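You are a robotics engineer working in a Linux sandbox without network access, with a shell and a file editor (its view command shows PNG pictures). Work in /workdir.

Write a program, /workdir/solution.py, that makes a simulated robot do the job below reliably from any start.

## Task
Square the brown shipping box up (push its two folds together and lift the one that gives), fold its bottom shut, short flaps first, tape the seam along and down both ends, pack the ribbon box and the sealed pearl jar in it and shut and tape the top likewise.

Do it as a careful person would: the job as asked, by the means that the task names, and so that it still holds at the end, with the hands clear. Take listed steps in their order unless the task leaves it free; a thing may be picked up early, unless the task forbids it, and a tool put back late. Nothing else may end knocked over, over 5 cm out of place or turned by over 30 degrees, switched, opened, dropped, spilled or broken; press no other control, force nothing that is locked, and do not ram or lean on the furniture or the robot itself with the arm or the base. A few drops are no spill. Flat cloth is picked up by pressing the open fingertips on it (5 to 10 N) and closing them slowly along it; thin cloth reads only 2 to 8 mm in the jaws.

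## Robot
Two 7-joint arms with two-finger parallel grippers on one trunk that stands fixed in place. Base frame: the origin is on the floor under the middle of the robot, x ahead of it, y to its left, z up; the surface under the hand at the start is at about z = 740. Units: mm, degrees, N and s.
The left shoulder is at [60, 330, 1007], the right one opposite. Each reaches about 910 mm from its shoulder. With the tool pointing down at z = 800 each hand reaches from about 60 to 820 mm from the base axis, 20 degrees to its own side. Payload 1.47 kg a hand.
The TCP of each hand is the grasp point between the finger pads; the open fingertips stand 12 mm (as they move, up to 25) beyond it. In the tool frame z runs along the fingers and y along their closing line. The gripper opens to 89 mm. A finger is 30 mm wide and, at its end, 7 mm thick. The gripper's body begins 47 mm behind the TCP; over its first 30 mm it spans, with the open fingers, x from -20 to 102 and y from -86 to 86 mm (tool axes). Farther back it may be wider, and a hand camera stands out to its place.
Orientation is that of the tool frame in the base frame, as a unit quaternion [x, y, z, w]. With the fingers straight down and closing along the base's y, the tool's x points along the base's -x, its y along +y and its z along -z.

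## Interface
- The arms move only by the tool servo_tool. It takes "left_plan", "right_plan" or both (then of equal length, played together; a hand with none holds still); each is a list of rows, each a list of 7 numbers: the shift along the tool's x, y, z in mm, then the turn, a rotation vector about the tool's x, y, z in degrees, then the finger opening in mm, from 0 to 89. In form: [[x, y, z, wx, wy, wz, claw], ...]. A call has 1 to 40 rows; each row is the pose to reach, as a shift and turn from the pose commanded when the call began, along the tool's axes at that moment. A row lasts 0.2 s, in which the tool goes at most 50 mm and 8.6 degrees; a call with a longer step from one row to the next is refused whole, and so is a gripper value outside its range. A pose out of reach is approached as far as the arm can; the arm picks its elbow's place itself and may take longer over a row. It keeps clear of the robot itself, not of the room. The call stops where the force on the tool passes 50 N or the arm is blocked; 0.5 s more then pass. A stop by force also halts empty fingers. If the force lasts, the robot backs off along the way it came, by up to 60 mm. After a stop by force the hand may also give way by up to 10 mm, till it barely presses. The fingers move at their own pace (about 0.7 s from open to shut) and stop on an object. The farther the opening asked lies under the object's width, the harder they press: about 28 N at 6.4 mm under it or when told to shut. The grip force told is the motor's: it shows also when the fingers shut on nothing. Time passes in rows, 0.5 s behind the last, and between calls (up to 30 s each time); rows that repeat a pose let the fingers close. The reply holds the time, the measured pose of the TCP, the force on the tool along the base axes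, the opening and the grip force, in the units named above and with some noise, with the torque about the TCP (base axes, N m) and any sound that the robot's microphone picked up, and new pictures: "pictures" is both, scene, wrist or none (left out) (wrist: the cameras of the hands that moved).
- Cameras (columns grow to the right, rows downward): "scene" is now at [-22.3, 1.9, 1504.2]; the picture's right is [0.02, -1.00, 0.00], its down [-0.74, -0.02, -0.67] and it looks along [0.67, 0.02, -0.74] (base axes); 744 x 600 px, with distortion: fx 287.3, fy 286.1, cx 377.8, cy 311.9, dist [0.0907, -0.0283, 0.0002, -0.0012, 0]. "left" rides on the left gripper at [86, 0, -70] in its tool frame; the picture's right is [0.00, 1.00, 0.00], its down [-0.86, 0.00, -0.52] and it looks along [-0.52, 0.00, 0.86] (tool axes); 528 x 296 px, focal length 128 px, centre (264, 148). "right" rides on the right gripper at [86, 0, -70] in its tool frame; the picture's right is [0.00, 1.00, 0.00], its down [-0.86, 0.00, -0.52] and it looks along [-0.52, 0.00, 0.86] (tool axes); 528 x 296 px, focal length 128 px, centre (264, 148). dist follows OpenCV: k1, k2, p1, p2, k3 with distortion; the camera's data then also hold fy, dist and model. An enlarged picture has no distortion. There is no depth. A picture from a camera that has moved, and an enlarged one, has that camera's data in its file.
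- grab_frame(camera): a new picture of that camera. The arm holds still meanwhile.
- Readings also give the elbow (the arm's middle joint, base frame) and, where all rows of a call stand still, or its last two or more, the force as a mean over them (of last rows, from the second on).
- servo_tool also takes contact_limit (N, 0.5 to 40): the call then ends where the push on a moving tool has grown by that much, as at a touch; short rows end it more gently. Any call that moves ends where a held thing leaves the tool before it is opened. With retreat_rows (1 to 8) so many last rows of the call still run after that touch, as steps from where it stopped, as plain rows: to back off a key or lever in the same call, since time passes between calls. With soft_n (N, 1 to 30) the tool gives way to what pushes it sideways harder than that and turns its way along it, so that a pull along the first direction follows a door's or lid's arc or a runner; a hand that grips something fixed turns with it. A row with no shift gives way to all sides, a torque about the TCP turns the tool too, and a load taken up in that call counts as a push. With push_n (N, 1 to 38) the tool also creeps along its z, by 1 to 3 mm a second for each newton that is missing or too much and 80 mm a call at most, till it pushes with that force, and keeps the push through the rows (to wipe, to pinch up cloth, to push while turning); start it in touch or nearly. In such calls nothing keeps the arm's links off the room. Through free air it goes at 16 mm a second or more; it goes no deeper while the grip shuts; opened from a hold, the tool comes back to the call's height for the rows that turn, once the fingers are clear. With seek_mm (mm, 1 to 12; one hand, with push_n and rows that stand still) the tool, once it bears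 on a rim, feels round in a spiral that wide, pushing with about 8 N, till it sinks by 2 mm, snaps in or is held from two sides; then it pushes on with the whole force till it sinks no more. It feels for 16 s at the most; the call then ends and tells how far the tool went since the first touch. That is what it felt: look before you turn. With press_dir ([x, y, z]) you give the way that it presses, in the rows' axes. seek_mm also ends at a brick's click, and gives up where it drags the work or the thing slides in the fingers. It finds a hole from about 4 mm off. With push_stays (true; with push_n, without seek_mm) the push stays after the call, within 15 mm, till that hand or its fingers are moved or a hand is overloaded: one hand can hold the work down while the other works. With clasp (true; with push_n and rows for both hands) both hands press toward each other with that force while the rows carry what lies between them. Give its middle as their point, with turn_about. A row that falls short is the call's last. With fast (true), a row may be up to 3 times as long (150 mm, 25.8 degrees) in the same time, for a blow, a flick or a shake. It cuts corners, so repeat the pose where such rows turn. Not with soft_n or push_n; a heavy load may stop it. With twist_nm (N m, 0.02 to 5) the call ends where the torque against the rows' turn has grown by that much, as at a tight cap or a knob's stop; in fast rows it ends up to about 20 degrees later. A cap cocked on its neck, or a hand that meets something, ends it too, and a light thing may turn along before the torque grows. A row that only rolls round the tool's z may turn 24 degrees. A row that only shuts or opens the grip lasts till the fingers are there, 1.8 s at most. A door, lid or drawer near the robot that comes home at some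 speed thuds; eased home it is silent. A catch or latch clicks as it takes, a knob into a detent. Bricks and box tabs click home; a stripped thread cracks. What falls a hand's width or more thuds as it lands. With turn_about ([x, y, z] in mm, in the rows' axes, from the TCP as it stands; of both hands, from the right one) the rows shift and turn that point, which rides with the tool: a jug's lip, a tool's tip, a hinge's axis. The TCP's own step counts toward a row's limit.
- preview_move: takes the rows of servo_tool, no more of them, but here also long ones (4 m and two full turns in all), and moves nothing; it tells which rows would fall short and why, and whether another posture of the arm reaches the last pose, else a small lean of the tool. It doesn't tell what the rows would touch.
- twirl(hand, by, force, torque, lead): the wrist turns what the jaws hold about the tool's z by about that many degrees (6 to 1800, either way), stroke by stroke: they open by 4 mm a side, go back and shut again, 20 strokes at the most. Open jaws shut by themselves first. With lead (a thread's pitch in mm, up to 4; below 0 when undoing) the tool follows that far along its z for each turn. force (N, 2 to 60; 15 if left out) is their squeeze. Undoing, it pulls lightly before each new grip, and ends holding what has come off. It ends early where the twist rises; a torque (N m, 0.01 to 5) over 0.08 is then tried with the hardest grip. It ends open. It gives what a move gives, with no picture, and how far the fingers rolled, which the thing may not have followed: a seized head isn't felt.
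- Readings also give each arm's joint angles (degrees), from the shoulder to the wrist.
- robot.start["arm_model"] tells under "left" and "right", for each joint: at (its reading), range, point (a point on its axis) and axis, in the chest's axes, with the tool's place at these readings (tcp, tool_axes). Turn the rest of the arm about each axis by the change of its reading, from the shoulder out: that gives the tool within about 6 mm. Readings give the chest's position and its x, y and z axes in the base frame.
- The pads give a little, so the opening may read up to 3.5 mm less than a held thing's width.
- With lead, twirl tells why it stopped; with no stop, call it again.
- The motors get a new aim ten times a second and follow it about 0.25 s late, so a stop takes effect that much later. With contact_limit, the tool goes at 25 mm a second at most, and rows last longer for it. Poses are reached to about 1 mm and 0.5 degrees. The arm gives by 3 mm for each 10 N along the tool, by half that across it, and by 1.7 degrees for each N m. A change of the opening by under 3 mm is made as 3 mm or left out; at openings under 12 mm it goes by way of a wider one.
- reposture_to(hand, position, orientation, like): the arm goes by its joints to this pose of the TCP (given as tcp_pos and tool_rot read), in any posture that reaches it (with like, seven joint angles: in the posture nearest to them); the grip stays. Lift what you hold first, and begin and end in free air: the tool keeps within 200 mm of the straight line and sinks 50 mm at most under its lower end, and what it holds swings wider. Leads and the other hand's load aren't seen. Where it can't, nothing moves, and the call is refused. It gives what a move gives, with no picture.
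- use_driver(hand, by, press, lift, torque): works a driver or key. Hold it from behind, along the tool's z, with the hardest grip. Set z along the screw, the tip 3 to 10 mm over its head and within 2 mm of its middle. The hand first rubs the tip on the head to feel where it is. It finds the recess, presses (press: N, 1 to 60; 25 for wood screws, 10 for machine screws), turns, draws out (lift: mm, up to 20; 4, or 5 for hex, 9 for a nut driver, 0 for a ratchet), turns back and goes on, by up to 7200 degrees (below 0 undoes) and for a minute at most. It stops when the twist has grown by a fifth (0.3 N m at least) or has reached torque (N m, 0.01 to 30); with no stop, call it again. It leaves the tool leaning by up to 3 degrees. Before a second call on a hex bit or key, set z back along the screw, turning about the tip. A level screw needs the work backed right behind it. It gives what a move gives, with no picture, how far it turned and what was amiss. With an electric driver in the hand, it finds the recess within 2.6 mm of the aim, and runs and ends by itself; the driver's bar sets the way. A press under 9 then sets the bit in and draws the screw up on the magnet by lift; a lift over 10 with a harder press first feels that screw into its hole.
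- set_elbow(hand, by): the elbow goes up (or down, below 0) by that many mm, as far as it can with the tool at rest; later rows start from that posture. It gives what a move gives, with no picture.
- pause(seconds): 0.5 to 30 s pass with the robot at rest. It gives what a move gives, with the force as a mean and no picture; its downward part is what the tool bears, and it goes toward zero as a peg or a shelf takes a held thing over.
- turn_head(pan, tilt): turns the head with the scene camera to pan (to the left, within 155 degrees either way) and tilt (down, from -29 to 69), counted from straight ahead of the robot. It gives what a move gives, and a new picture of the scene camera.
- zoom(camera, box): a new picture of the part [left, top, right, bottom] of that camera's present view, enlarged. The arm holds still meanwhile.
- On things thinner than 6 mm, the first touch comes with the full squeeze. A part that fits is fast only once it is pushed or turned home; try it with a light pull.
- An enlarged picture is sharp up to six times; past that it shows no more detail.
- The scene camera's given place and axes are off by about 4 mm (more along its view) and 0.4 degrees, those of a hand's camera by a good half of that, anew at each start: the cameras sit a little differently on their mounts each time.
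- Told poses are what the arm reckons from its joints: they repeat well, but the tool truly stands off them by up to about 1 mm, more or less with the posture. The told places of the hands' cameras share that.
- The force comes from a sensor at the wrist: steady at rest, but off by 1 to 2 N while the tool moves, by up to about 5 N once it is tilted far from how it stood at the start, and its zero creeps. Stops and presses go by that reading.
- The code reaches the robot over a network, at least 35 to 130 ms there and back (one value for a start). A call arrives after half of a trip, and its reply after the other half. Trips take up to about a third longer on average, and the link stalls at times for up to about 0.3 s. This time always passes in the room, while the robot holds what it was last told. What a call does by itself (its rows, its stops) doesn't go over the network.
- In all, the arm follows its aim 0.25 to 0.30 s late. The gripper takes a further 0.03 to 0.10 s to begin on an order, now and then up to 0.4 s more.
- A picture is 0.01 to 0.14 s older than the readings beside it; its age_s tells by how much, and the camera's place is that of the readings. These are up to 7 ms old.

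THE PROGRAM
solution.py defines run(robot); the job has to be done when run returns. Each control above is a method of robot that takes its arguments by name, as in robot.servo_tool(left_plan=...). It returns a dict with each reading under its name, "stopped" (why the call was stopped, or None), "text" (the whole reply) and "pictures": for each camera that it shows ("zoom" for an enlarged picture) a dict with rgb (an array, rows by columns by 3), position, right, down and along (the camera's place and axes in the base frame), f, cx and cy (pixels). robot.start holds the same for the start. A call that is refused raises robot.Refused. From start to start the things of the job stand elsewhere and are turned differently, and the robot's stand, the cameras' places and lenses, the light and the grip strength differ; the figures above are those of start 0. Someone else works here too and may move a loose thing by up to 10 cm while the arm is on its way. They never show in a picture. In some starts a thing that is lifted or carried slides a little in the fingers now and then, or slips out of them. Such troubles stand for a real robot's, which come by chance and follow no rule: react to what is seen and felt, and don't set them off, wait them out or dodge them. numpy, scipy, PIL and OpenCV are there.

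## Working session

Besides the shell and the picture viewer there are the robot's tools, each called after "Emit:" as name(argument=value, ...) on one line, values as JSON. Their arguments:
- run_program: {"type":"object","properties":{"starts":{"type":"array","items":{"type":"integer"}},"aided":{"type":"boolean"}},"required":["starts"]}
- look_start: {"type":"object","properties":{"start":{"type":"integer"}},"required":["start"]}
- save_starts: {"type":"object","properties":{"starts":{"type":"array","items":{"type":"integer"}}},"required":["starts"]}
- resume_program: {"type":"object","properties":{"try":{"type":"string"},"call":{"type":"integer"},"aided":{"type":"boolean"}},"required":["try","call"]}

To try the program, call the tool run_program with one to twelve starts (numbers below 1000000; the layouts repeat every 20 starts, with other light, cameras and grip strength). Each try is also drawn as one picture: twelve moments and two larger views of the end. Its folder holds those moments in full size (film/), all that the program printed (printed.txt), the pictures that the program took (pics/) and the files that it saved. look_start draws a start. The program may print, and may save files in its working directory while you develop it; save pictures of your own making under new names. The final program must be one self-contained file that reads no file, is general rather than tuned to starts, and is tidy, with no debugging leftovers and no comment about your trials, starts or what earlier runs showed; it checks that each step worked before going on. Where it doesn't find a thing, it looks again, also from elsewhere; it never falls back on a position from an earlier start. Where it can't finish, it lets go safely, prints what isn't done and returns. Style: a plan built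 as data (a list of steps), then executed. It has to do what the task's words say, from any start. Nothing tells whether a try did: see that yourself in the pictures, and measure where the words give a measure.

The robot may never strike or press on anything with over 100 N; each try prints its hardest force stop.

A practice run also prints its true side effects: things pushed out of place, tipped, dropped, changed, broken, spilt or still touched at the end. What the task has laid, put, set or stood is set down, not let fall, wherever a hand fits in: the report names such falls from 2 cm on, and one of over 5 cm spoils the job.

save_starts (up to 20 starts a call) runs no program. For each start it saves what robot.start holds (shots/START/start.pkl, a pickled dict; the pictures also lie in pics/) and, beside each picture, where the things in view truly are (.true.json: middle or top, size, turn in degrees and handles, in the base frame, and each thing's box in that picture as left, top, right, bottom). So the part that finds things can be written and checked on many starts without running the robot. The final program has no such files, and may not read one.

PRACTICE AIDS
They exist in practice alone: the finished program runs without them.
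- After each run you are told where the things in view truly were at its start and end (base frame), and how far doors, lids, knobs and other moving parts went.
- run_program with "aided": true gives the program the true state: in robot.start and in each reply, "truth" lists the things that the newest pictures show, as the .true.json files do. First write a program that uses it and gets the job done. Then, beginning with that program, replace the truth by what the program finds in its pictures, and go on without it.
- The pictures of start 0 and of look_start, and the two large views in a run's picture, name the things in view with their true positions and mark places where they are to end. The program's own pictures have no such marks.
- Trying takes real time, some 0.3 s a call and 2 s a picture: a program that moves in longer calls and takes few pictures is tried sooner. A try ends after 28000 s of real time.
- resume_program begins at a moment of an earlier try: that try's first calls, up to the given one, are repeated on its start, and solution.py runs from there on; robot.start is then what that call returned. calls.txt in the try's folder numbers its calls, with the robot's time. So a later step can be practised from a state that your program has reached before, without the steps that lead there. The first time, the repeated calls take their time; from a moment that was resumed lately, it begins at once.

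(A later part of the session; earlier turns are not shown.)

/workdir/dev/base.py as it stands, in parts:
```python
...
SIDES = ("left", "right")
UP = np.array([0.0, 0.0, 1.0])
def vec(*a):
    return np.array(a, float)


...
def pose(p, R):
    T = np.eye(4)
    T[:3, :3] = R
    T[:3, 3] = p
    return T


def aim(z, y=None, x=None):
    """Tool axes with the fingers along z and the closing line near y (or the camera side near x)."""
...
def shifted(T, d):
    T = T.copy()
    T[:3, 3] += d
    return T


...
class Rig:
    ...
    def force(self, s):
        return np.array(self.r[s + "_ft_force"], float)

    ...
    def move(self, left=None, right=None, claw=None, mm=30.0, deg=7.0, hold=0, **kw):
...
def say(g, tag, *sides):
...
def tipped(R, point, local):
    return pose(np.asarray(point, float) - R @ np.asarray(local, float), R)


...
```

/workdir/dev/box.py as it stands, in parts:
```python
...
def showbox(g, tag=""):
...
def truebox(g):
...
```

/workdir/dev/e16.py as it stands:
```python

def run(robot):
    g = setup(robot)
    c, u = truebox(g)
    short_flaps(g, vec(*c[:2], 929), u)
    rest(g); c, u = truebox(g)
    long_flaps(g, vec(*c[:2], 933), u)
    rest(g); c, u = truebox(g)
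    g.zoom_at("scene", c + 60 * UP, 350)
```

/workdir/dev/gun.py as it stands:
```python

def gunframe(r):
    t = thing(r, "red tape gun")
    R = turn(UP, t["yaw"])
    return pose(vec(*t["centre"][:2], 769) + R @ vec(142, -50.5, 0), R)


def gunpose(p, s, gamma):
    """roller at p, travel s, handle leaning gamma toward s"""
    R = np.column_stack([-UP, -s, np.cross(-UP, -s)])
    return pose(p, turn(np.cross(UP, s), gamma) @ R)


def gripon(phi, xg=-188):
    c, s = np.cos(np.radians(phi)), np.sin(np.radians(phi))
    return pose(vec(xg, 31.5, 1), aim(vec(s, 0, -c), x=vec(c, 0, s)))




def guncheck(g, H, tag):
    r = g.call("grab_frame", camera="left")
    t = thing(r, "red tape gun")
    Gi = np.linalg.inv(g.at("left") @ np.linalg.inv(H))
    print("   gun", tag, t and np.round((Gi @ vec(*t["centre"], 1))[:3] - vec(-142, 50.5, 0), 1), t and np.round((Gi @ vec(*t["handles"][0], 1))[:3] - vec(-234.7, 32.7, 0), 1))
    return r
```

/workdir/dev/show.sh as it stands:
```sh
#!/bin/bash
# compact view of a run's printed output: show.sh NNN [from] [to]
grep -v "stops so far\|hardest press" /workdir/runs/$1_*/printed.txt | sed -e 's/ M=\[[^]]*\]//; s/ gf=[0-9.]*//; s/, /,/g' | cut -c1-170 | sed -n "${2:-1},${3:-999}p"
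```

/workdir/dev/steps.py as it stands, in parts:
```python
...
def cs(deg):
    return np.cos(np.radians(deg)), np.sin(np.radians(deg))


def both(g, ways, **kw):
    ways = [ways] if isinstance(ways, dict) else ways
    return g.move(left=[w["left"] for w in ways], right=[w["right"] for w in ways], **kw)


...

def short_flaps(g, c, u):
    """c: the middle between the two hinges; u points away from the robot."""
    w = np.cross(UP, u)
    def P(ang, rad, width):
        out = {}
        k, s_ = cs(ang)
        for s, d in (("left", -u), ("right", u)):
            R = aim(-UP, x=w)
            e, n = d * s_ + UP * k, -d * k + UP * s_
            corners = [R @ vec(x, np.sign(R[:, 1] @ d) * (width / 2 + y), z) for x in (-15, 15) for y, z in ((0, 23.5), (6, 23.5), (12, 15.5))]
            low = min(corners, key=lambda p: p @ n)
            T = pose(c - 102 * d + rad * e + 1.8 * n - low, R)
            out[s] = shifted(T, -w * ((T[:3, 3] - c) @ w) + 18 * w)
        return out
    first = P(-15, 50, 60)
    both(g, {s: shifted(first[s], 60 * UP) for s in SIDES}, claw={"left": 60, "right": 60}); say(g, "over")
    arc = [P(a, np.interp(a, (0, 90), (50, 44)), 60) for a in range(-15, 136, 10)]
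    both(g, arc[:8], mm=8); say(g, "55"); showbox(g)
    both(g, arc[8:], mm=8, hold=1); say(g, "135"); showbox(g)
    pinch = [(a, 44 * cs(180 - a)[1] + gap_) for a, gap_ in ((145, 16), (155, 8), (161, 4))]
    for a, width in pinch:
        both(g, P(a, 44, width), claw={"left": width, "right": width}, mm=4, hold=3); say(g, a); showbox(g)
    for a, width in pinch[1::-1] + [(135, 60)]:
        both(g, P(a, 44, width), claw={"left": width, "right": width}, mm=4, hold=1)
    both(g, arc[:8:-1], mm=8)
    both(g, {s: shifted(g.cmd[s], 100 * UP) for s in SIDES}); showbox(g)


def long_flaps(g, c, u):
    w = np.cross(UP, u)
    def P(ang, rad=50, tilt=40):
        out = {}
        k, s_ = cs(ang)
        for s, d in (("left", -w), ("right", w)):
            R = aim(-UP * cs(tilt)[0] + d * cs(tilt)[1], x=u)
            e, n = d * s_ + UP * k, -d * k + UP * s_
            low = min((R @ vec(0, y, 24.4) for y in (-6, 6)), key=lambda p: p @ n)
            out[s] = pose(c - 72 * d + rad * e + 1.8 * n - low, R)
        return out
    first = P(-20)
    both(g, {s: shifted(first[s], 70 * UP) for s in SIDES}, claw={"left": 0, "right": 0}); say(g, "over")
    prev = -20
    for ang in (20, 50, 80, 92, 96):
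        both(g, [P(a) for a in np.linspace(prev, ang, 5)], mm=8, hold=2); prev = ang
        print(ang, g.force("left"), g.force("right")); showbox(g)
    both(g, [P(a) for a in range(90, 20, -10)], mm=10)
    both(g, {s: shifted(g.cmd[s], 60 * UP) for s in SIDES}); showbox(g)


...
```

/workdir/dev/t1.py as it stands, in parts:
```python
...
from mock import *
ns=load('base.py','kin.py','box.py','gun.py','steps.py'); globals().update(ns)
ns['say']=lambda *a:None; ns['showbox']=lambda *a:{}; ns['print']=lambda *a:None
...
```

```bash
cd /workdir; dev/show.sh 023 1 16; cp $(ls runs/023_start0/pics/*zoom.png | tail -1) pics/m.png
```

```text
[1]  {'lw': 89.7} {'f': [448,152,871,-179.0,90],'inside': [449,80,926,-179.0,None]}
   box [448.  80. 871.] [1.   0.02 0.  ]
[2] over |l d[-1 -1  0] F[ 0.2 -0.1  0.7] w60 |r d[-1  0 -1] F[0.6 0.1 0.2] w60
[3] 55 |l d[0 0 2] F[2.7 0.6 3.1] w62 |r d[-3  0  0] F[-3.3 -0.1  2.1] w61
[4]  {'lbf': 33.3,'rbf': 30.5,'lw': 88.5} {'f': [449,153,871,-178.0,90],'inside': [451,81,926,-178.0,None]}
[5] 135 |l d[-2 -2  3] F[-2.7 -0.7  7.2] w64 |r d[2 0 4] F[3.9 0.5 6.7] w64
[6]  {'lbf': 77.4,'rbf': 78.2,'lw': 88.4,'btf': 0.6} {'f': [449,153,871,-178.0,90],'inside': [451,81,926,-178.0,None]}
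[7] 145 |l d[-1 -2  4] F[-1.4 -1.5  6.9] w45 |r d[2 0 4] F[3.8 0.5 7. ] w46
[8]  {'lbf': 88.2,'rbf': 88.5,'lw': 88.4} {'f': [449,153,871,-178.0,90],'inside': [451,81,926,-178.0,None]}
[9] 155 |l d[ 0 -2  7] F[-3.1  1.3 11.1] w34 |r d[1 0 7] F[ 1.3 -2.1 11. ] w34
[10]  {'lbf': 92.4,'rbf': 93.7,'lw': 88.4} {'f': [448,153,871,-178.0,90],'inside': [450,81,926,-178.0,None]}
[11] 161 |l d[ 0 -2  8] F[-3.6  1.7 12.6] w34 |r d[1 0 6] F[ 0.4 -2.1 11.9] w33
[12]  {'lbf': 93.1,'rbf': 96.6,'lw': 88.4} {'f': [448,153,871,-178.0,90],'inside': [450,81,926,-178.0,None]}
[18]  {'rbf': 54.3,'lbf': 52.8,'lw': 87.1,'btf': 0.8} {'f': [448,153,871,-178.0,90],'inside': [451,82,926,-178.0,None]}
[20]  {'rbf': 54.3,'lbf': 52.8,'lw': 87.1,'btf': 0.8} {'f': [448,153,871,-178.0,90],'inside': [451,82,926,-178.0,None]}
   box [448.  82. 871.] [0.999 0.034 0.   ]
```

View /workdir/pics/m.png

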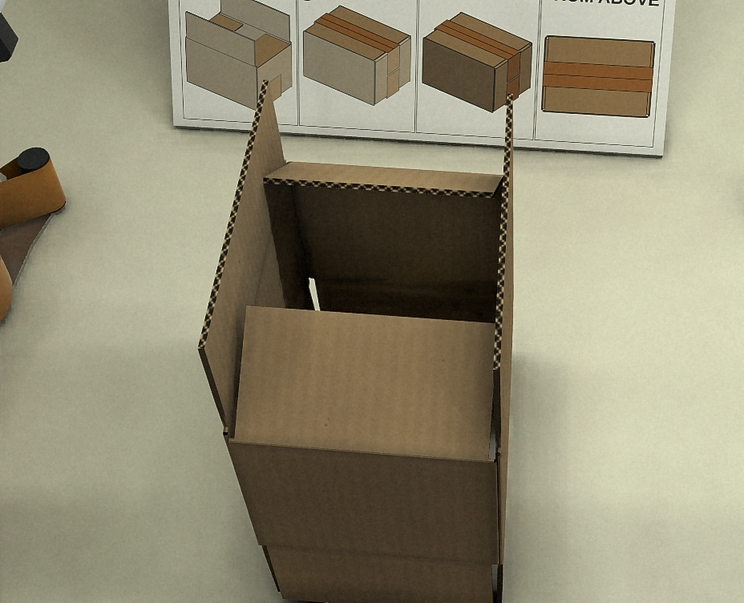

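```bash
cd /workdir/dev; python3 - <<'E'
s=open('steps.py').read()
a=s.index('def short_flaps('); b=s.index('def long_flaps')
s=s[:a]+'''def short_flaps(g, c, u):
    """c: the middle between the two hinges; u points away from the robot."""
    def P(ang, off=0.0):
        out = {}
        k, s_ = cs(ang)
        tilt = np.interp(ang, (100, 160), (16, 3))
        rad = np.interp(ang, (0, 75, 165), (48, 38, 44))
        for s, d in (("left", -u), ("right", u)):
            R = aim(-UP * cs(tilt)[0] + d * cs(tilt)[1], x=-d)
            e, n = d * s_ + UP * k, -d * k + UP * s_
            low = min((R @ vec(x, 0, 24.4) - R @ vec(15, 0, 24.4)) @ n for x in (-15, 15))
            out[s] = tipped(R, c - 102 * d + rad * e + (1.8 - low + off) * n, (15, 0, 24.4))
        return out
    first = P(-18)
    both(g, {s: shifted(first[s], 70 * UP) for s in SIDES}, claw={"left": 0, "right": 0}); say(g, "over")
    prev = -18
    for ang in (50, 90, 130, 155, 163, 168, 172):
        both(g, [P(a) for a in np.linspace(prev, ang, 2 + int((ang - prev) / 12))], mm=8, hold=2); prev = ang
        say(g, ang); showbox(g)
        if ang > 150 and (g.force("right") - g.force("left")) @ u / 2 > 8: break
    both(g, [P(a) for a in np.arange(155, 60, -12)], mm=8)
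    both(g, {s: shifted(g.cmd[s], 100 * UP) for s in SIDES}); showbox(g)


'''+s[b:]
open('steps.py','w').write(s)
s=open('e16.py').read()
s=s.replace('''    c, u = truebox(g)
    short''','''    c, u = truebox(g)
    g.move(right=pose(vec(400, -120, 1100), aim(-UP, x=Y)))
    short''').replace('''929), u)
''','''929), u)
    g.move(right=pose(vec(400, -120, 1100), aim(-UP, x=Y)))
''')
open('e16.py','w').write(s)
E
./mk.sh base.py kin.py box.py gun.py steps.py e16.py
```

```text
ok
```

Emit:
resume_program(try="022_start0", call=29, aided=true)

```text
start 0: the program ran to its end; ended at 122 s after 40 calls; force stops 0; side effects: none; picture: runs/024_start0/film.png
truly, at the start (base frame, mm): ribbon box middle [693.0, -241.0, 764.0], turned -74.0 degrees; brown shipping box inside top [450.0, 205.0, 813.0], turned -107.0 degrees; sealed pearl jar middle [437.0, -292.0, 771.0], turned 25.0 degrees; red tape gun middle [521.0, 445.0, 769.0], turned 2.0 degrees; brown shipping box left wall middle [511.0, 218.0, 748.0], turned to 2.0 degrees (shut 90.0, open 0.0); upper foot middle [500.0, -615.0, 753.0], turned -2.0 degrees; swift spindle middle [465.0, -517.0, 790.0], turned 90.0 degrees; brown shipping box left bottom flap middle [423.0, 245.0, 748.0], turned to 0.0 degrees (shut 90.0, open 0.0); brown shipping box left top flap middle [599.0, 190.0, 748.0], turned to 0.0 degrees (shut 90.0, open 0.0); bearing ring middle [525.0, -517.0, 768.0], turned 90.0 degrees; yarn peg middle [445.0, -465.0, 789.0], turned 90.0 degrees; yarn peg middle [495.0, -465.0, 789.0], turned 90.0 degrees; brown shipping box front bottom flap middle [410.0, 218.0, 742.0], turned to 0.0 degrees (shut 90.0, open 0.0); brown shipping box front top flap middle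 [594.0, 160.0, 742.0], turned to 0.0 degrees (shut 90.0, open 0.0); yarn peg middle [545.0, -465.0, 789.0], turned 90.0 degrees; bearing ring middle [585.0, -517.0, 768.0], turned 90.0 degrees
truly, at the end (base frame, mm): brown shipping box middle [451.0, 157.0, 871.0], turned 178.0 degrees; ribbon box middle [693.0, -241.0, 764.0], turned -74.0 degrees; brown shipping box inside top [448.0, 85.0, 926.0], turned 178.0 degrees; sealed pearl jar middle [437.0, -292.0, 771.0], turned 25.0 degrees; brown shipping box front bottom flap middle [450.0, 130.0, 956.0], turned to 47.9 degrees (shut 90.0, open 0.0); brown shipping box back bottom flap middle [440.0, 40.0, 956.0], turned to 48.6 degrees (shut 90.0, open 0.0); brown shipping box right bottom flap middle [378.0, 86.0, 921.0], turned to 101.9 degrees (shut 90.0, open 0.0); brown shipping box left bottom flap middle [512.0, 84.0, 922.0], turned to 100.1 degrees (shut 90.0, open 0.0); brown shipping box back wall middle [439.0, 13.0, 871.0], turned to 92.8 degrees (shut 90.0, open 0.0); brown shipping box right wall middle [343.0, 88.0, 871.0], turned to 87.2 degrees (shut 90.0, open 0.0); brown shipping box left wall middle [547.0, 81.0, 871.0], turned to 87.2 degrees (shut 90.0, open 0.0); brown shipping box front top flap middle [451.0, 156.0, 775.0], turned to 1.6 degrees (shut 90.0, open 0.0); red tape gun middle [521.0, 445.0, 769.0], turned 2.0 degrees; brown shipping box back top flap middle [439.0, 13.0, 775.0], turned to 0.3 degrees (shut 90.0, open 0.0); brown shipping box right top flap middle [343.0, 89.0, 779.0], turned to -0.0 degrees (shut 90.0, open 0.0); yarn peg middle [445.0, -465.0, 789.0], turned 90.0 degrees
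truly, parts that move: brown shipping box left wall turns from 90 (shut) to 0 (open) degrees: 2 at the start, 2 to 89.7 on the way, 87.2 at the end; brown shipping box left bottom flap turns from 90 (shut) to 0 (open) degrees: 0 at the start, 0 to 170.1 on the way, 100.1 at the end; brown shipping box left top flap turns from 90 (shut) to 0 (open) degrees: 0 at the start, 0 to 0 on the way, 0 at the end; brown shipping box front bottom flap turns from 90 (shut) to 0 (open) degrees: 0 at the start, -1.7 to 89.5 on the way, 47.9 at the end; brown shipping box front top flap turns from 90 (shut) to 0 (open) degrees: 0 at the start, 0 to 3.1 on the way, 1.6 at the end; brown shipping box back bottom flap turns from 90 (shut) to 0 (open) degrees: 0 at the start, -0.6 to 90.6 on the way, 48.6 at the end; brown shipping box right bottom flap turns from 90 (shut) to 0 (open) degrees: 0 at the start, 0 to 172 on the way, 101.9 at the end; brown shipping box back wall turns from 90 (shut) to 0 (open) degrees: 90.3 at the start, 90.3 to 94.6 on the way, 92.8 at the end
1, 180.0, 90]}
[10] 155 |l d[-1  0  0] F[-2.9 -0.1  1.2] w0 |r d[ 2 -1  1] F[ 4.5 -1.   3.2] w0
[11]  {'rbf': 172.0, 'lbf': 140.6, 'lw': 86.8, 'bbf': -0.6, 'fbf': -1.5} {'f': [468, 155, 874, -180.0, 90]}
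[12] 163 |l d[-1 -1  0] F[-2.8 -0.3  0.8] w0 |r d[ 2 -1  1] F[ 4.  -0.9  2.6] w0
[13]  {'lbf': 155.6, 'rbf': 172.0, 'lw': 86.9, 'bbf': -0.6, 'fbf': -1.5} {'f': [461, 155, 876, -180.0, 90]}
[14] 168 |l d[-1  0  0] F[-2.5  0.   0.9] w0 |r d[ 2 -1  1] F[ 3.7 -0.1  2.5] w0
[15]  {'lbf': 164.4, 'rbf': 172.0, 'lw': 85.5, 'bbf': -0.6, 'fbf': -1.5} {'f': [459, 155, 877, -180.0, 90]}
[16] 172 |l d[-1  0  0] F[-2.5 -0.2  0.8] w0 |r d[ 2 -1  1] F[ 3.6 -1.1  2.8] w0
[17]  {'lbf': 170.1, 'rbf': 172.0, 'lw': 85.4, 'bbf': -0.6, 'fbf': -1.5} {'f': [456, 155, 877, -179.0, 90]}
[20]  {'bbf': -0.6, 'fbf': -1.5, 'rbf': 113.9, 'lbf': 113.5, 'lw': 87.0} {'f': [451, 154, 871, 178.0, 90], 'inside': [448, 83, 926, 178.0, None]}
[23]  {'fbf': -1.5, 'bbf': -0.6, 'rbf': 113.9, 'lbf': 113.5, 'lw': 87.0} {'f': [451, 154, 871, 178.0, 90], 'inside': [448, 83, 926, 178.0, None]}
   box [445.  82. 871.] [ 0.999 -0.034  0.   ]
[24] over |l d[0 0 0] F[ 0.8 -0.5  0.3] w0 |r d[-1  0 -1] F[ 0.4 -0.5 -0.6] w0
20 [1.  6.1 0.6] [-0.4 -7.3  1.5]
[26]  {'bbf': 14.4, 'fbf': 14.4, 'rbf': 105.1, 'lbf': 104.9, 'lw': 87.2} {'f': [452, 155, 871, 178.0, 90], 'inside': [449, 83, 926, 178.0, None]}
50 [1.3 5.2 2. ] [ 1.  -6.9  2.8]
[28]  {'bbf': 47.3, 'fbf': 45.8, 'rbf': 101.9, 'lbf': 100.2, 'lw': 87.2, 'btf': 1.7} {'f': [452, 153, 871, 178.0, 90], 'inside': [450, 82, 926, 178.0, None]}
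80 [1.8 3.6 4.3] [ 1.  -4.7  3.8]
[30]  {'bbf': 75.1, 'fbf': 74.7, 'lbf': 100.2, 'rbf': 101.9, 'lw': 87.2, 'ftf': 3.1} {'f': [452, 157, 871, 178.0, 90], 'inside': [450, 86, 926, 178.0, None]}
92 [0.4 1.9 4.7] [ 1.3 -3.1  4.6]
[32]  {'bbf': 87.2, 'fbf': 86.1, 'lbf': 100.2, 'rbf': 101.9, 'lw': 87.2, 'ftf': 3.0} {'f': [452, 157, 871, 178.0, 90], 'inside': [450, 85, 926, 178.0, None]}
96 [1.1 0.7 4.5] [ 1.4 -1.9  5. ]
[34]  {'bbf': 90.6, 'fbf': 89.5, 'lbf': 100.2, 'rbf': 101.9, 'lw': 87.2, 'ftf': 3.0} {'f': [452, 157, 871, 178.0, 90], 'inside': [450, 85, 926, 178.0, None]}
[37]  {'bbf': 48.6, 'fbf': 47.9, 'lbf': 100.1, 'rbf': 101.9, 'lw': 87.2, 'ftf': 1.6} {'f': [451, 157, 871, 178.0, 90], 'inside': [448, 85, 926, 178.0, None]}
[39]  {'fbf': 47.9, 'bbf': 48.6, 'rbf': 101.9, 'lbf': 100.1, 'lw': 87.2, 'ftf': 1.6} {'f': [451, 157, 871, 178.0, 90], 'inside': [448, 85, 926, 178.0, None]}
   box [445.  84. 871.] [ 0.999 -0.034  0.   ]
```

```bash
cd /workdir; dev/show.sh 024 1 16; cp $(ls runs/024_start0/pics/*zoom.png | tail -1) pics/m.png
```

```text
[1]  {'lw': 89.7} {'f': [448,152,871,-179.0,90],'inside': [449,80,926,-179.0,None]}
   box [448.  80. 871.] [1.   0.02 0.  ]
[3] over |l d[-2 -1 -1] F[ 0.  -0.1  0.7] w0 |r d[-1  0 -1] F[ 0.7 -0.6  0.3] w0
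[4] 50 |l d[0 0 2] F[ 2.3 -0.2  2.9] w0 |r d[-2  0  1] F[-2.5 -1.   3.5] w0
[5]  {'rbf': 33.7,'lbf': 52.5,'fbf': -1.7,'lw': 85.4} {'f': [473,154,871,-180.0,90]}
[6] 90 |l d[ 0 -1  3] F[ 1.5 -0.7  4.7] w0 |r d[0 1 5] F[ 0.8 -0.5  7.3] w0
[7]  {'rbf': 74.2,'lbf': 85.6,'bbf': -0.6,'fbf': -1.5,'lw': 87.2} {'f': [471,154,871,179.0,90]}
[8] 130 |l d[-1  0  1] F[-1.7 -0.6  1.9] w0 |r d[2 0 3] F[ 3.2 -0.2  4.6] w0
[9]  {'rbf': 148.2,'lbf': 115.5,'lw': 87.0,'bbf': -0.6,'fbf': -1.5} {'f': [471,154,871,180.0,90]}
[10] 155 |l d[-1  0  0] F[-2.9 -0.1  1.2] w0 |r d[ 2 -1  1] F[ 4.5 -1.   3.2] w0
[11]  {'rbf': 172.0,'lbf': 140.6,'lw': 86.8,'bbf': -0.6,'fbf': -1.5} {'f': [468,155,874,-180.0,90]}
[12] 163 |l d[-1 -1  0] F[-2.8 -0.3  0.8] w0 |r d[ 2 -1  1] F[ 4.  -0.9  2.6] w0
[13]  {'lbf': 155.6,'rbf': 172.0,'lw': 86.9,'bbf': -0.6,'fbf': -1.5} {'f': [461,155,876,-180.0,90]}
[14] 168 |l d[-1  0  0] F[-2.5  0.   0.9] w0 |r d[ 2 -1  1] F[ 3.7 -0.1  2.5] w0
[15]  {'lbf': 164.4,'rbf': 172.0,'lw': 85.5,'bbf': -0.6,'fbf': -1.5} {'f': [459,155,877,-180.0,90]}
[16] 172 |l d[-1  0  0] F[-2.5 -0.2  0.8] w0 |r d[ 2 -1  1] F[ 3.6 -1.1  2.8] w0
```

View /workdir/pics/m.png

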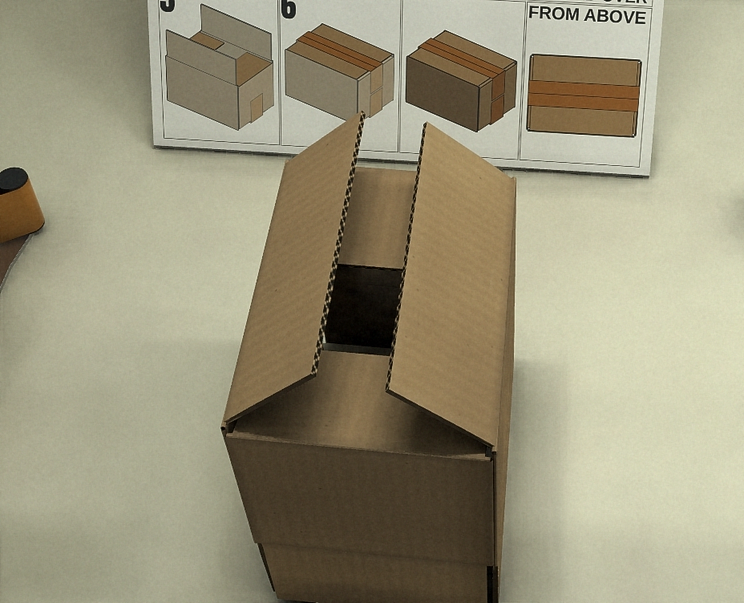

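```bash
cd /workdir; ls dev runs; cat dev/base.py dev/kin.py
```

```text
dev:
base.py
box.py
e1.py
e10.py
e11.py
e12.py
e13.py
e14.py
e15.py
e16.py
e2.py
e3.py
e4.py
e5.py
e6.py
e7.py
e8.py
e9.py
fitik.py
gun.py
kin.py
mk.sh
mock.py
mont.py
off.py
show.sh
steps.py
t1.py
viz.py

runs:
002_start0
003_start0
004_start0
005_start0
006_start0
007_start0
008_start0
009_start0
010_start0
011_start0
012_start0
013_start0
014_start0
015_start0
016_start0
017_start0
018_start0
019_start0
020_start0
021_start0
022_start0
023_start0
024_start0
import json
import numpy as np
import cv2
from scipy.spatial.transform import Rotation as Rot

SIDES = ("left", "right")
UP = np.array([0.0, 0.0, 1.0])


def vec(*a):
    return np.array(a, float)


def unit(v):
    v = np.asarray(v, float)
    return v / np.linalg.norm(v)


def turn(axis, deg):
    return Rot.from_rotvec(unit(axis) * np.radians(deg)).as_matrix()


def pose(p, R):
    T = np.eye(4)
    T[:3, :3] = R
    T[:3, 3] = p
    return T


def aim(z, y=None, x=None):
    """Tool axes with the fingers along z and the closing line near y (or the camera side near x)."""
    z = unit(z)
    if y is None:
        y = np.cross(z, x)
    y = unit(np.asarray(y, float) - z * np.dot(y, z))
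    return np.column_stack([np.cross(y, z), y, z])


def shifted(T, d):
    T = T.copy()
    T[:3, 3] += d
    return T


def about(point, axis, deg):
    R = turn(axis, deg)
    return pose(np.asarray(point, float) - R @ point, R)


def blend(A, B, s):
    w = Rot.from_matrix(A[:3, :3].T @ B[:3, :3]).as_rotvec()
    return pose(A[:3, 3] + s * (B[:3, 3] - A[:3, 3]), A[:3, :3] @ Rot.from_rotvec(w * s).as_matrix())


def gap(A, B):
    return (np.linalg.norm(A[:3, 3] - B[:3, 3]),
            np.degrees(Rot.from_matrix(A[:3, :3].T @ B[:3, :3]).magnitude()))


class Rig:
    def __init__(self, robot):
        self.robot = robot
        self.r = robot.start
        self.cmd = {s: self.at(s) for s in SIDES}
        self.claw = {s: float(np.clip(self.r[s + "_gripper_width"], 0, 89)) * (self.r[s + "_grasp_force"] < 10) for s in SIDES}
        self.n = 0

    def at(self, s):
        return pose(self.r[s + "_tcp_pos"], Rot.from_quat(self.r[s + "_tool_rot"]).as_matrix())

    def force(self, s):
        return np.array(self.r[s + "_ft_force"], float)

    def joints(self, s):
        return np.array(self.r[s + "_joint angles"], float)

    def width(self, s):
        return self.r[s + "_gripper_width"]

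    def call(self, name, **kw):
        self.n += 1
        r = getattr(self.robot, name)(**kw)
        if "left_tcp_pos" in r:
            self.r = r
        return r

    def move(self, left=None, right=None, claw=None, mm=30.0, deg=7.0, hold=0, **kw):
        ways = {s: ([w] if isinstance(w, np.ndarray) else list(w)) for s, w in (("left", left), ("right", right)) if w is not None}
        claw = claw or {}
        for s in claw:
            ways.setdefault(s, [self.cmd[s]])
        legs = max(len(w) for w in ways.values())
        rows = {s: [] for s in ways}
        prev = {s: self.cmd[s] for s in ways}
        for i in range(legs):
            nxt = {s: w[min(i, len(w) - 1)] for s, w in ways.items()}
            n = max(max(int(np.ceil(max(g[0] / mm, g[1] / deg) - 1e-6)), 1) for g in (gap(prev[s], nxt[s]) for s in ways))
            for s in ways:
                rows[s] += [blend(prev[s], nxt[s], (k + 1) / n) for k in range(n)]
            prev = nxt
        for s in ways:
            rows[s] += [rows[s][-1]] * hold
            self.claw[s] = float(claw.get(s, self.claw[s]))
        total = len(next(iter(rows.values())))
        for a in range(0, total, 40):
            plans = {}
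            for s in ways:
                inv = np.linalg.inv(self.cmd[s])
                plans[s + "_plan"] = [[*map(float, D[:3, 3]), *map(float, Rot.from_matrix(D[:3, :3]).as_rotvec(degrees=True)), self.claw[s]]
                                      for D in (inv @ T for T in rows[s][a:a + 40])]
            r = self.call("servo_tool", **plans, **kw)
            for s in ways:
                want = rows[s][a:a + 40][-1]
                d, w = gap(want, self.at(s))
                self.cmd[s] = self.at(s) if (r["stopped"] or d > 15 or w > 6 or "push_n" in kw or "soft_n" in kw) else want
            if r["stopped"]:
                break
        return r

    def repost(self, s, T, like=None):
        kw = {} if like is None else {"like": [float(v) for v in like]}
        r = self.call("reposture_to", hand=s, position=[float(v) for v in T[:3, 3]],
                      orientation=[float(v) for v in Rot.from_matrix(T[:3, :3]).as_quat()], **kw)
        self.cmd[s] = self.at(s)
        return r

    def zoom_at(self, cam, point, span):
        """Enlarged picture about a point."""
        if cam == "scene":
            c = self.scene
            w, h = 744, 600
        else:
            T = self.at(cam)
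            R = T[:3, :3]
            c = dict(position=T[:3, 3] + R @ vec(86, 0, -70), right=R @ vec(0, 1, 0), down=R @ vec(-.855, 0, -.518), along=R @ vec(-.518, 0, .855), f=128, cx=264, cy=148)
            w, h = 528, 296
        d = np.asarray(point, float) - c["position"]
        z = d @ c["along"]
        u, v = c["cx"] + c["f"] * (d @ c["right"]) / z, c["cy"] + c["f"] * (d @ c["down"]) / z
        hh = min(span / 2 * c["f"] / z, h / 2 - 1)
        hw = min(hh * w / h, w / 2 - 1)
        u, v = np.clip(u, hw, w - hw), np.clip(v, hh, h - hh)
        return self.call("zoom", camera=cam, box=[int(u - hw), int(v - hh), int(u + hw), int(v + hh)])["pictures"]["zoom"]


def say(g, tag, *sides):
    r = g.r
    o = f"[{g.n}] {tag}" + (" STOP " + r["stopped"][11:75] if r["stopped"] else "")
    for s in sides or SIDES:
        o += f" |{s[0]} d{np.round(g.at(s)[:3,3]-g.cmd[s][:3,3]).astype(int)} F{np.round(r[s+'_ft_force'],1)} w{r[s+'_gripper_width']:.0f}"
    extra = [l[:110] for l in r["text"].split("\n") if not l.startswith(("t:", "left_", "right_", "chest", "head pan", "stopped", "stops so", "hardest")) and "joints allow" not in l]
    print(o, *extra, sep="\n    ")


def boxtruth(r):
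    for t in r.get("truth") or []:
        if "shipping" in t["name"] or "tape" in t["name"]:
            print("    ", t["name"].replace("brown shipping box", "B"), t.get("centre", t.get("top")), *[f"{k}={t[k]}" for k in ("now", "yaw", "tilt", "size", "handles") if k in t and not (k=="handles" and "flap" in t["name"])])


def go(g, s, T, seed):
    q = g.arms[s].solve(T, seed, 100)
    print("go", s, None if q is None else np.round(q).astype(int))
    return g.repost(s, T, like=q)


def angles(r):
    o = {}
    for t in r.get("truth") or []:
        if "shipping" in t["name"] and "now" in t:
            o["".join(w[0] for w in t["name"].split()[3:])] = t["now"]
        if t["name"].endswith("inside"):
            o["in"] = (t["top"], t["yaw"])
    print("    truth", o)


def thing(r, name):
    return next((t for t in r["truth"] if t["name"] == name), None)


def tipped(R, point, local):
    return pose(np.asarray(point, float) - R @ np.asarray(local, float), R)


def setup(robot):
    g = Rig(robot)
    g.scene = robot.start["pictures"].get("scene")
    if "arm_model" in robot.start:
        g.arms = {s: Arm(robot.start, s) for s in SIDES}
    else:
        import pickle
        g.arms = {s: Arm(pickle.load(open("/workdir/shots/0/start.pkl", "rb")), s) for s in SIDES}
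    return g


def peek(g, point, span=450):
    r = g.call("grab_frame", camera="scene")
    g.scene = r["pictures"]["scene"]
    angles(r)
    g.zoom_at("scene", point, span)
    return r


def look(eye, target, up):
    along = unit(np.array(target, float) - eye)
    right = unit(np.cross(along, up))
    C = np.column_stack([right, np.cross(along, right), along])
    Ct = np.column_stack([vec(0,1,0), unit([-.855,0,-.518]), unit([-.518,0,.855])])
    R = C @ Ct.T
    return pose(np.array(eye,float) - R @ vec(86,0,-70), R)


def best(g, s, T, seeds=12):
    rng = np.random.default_rng(0); arm = g.arms[s]; out = []
    for k in range(seeds):
        q = arm.solve(T, vec(20, 0, 0, 120, 0, 60, 0) + rng.normal(size=7) * vec(40, 20, 40, 20, 60, 30, 90) * (k > 0), 80)
        if q is not None:
            out.append((min(arm.margin(q), 30) - .05 * np.abs(q - vec(20, 0, 0, 120, 0, 60, 0)).sum(), k, q))
    return max(out)[2] if out else None


def goto(g, s, T):
    q = best(g, s, T)
    print("goto", s, None if q is None else np.round(q).astype(int))
    return g.repost(s, T, like=q)


class Arm:
    """Kinematics of one arm, in the base frame."""

    def __init__(self, start, side):
        m = start["arm_model"][side]
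        axes = np.array(start["chest axes"], float).T
        origin = np.array(start["chest position"], float)
        self.at = np.array(m["at"], float)
        self.lo, self.hi = np.array(m["range"], float).T
        self.point = np.array(m["point"], float) @ axes.T + origin
        self.axis = np.array([unit(axes @ a) for a in m["axis"]])
        self.tool = pose(axes @ m["tcp"] + origin, axes @ Rot.from_matrix(np.array(m["tool_axes"], float).T).as_matrix())
        self.skew = np.array([np.cross(np.eye(3), a) for a in self.axis])

    def chain(self, q):
        """The tool's pose, and each joint's point and axis."""
        a = np.radians(q - self.at)[:, None, None]
        turns = np.eye(3) + np.sin(a) * self.skew + (1 - np.cos(a)) * self.skew @ self.skew
        R, t = np.eye(3), np.zeros(3)
        points, axes = np.empty((7, 3)), np.empty((7, 3))
        for i in range(7):
            points[i], axes[i] = R @ self.point[i] + t, R @ self.axis[i]
            R = R @ turns[i]
            t = points[i] - R @ self.point[i]
        return pose(t, R) @ self.tool, points, axes

    def margin(self, q):
        return float(np.minimum(q - self.lo, self.hi - q).min())

    def solve(self, T, q, steps=40):
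        """Joint angles near q that reach T, or None."""
        q = np.array(q, float)
        for _ in range(steps):
            F, points, axes = self.chain(q)
            err = np.r_[(T[:3, 3] - F[:3, 3]) / 300, Rot.from_matrix(T[:3, :3] @ F[:3, :3].T).as_rotvec()]
            if np.abs(err).max() < 2e-3:
                return q
            J = np.vstack([np.cross(axes, F[:3, 3] - points).T / 300, axes.T])
            dq = np.degrees(J.T @ np.linalg.solve(J @ J.T + 1e-3 * np.eye(6), err))
            q = np.clip(q + dq * min(1, 20 / np.abs(dq).max()), self.lo, self.hi)
        return None
```

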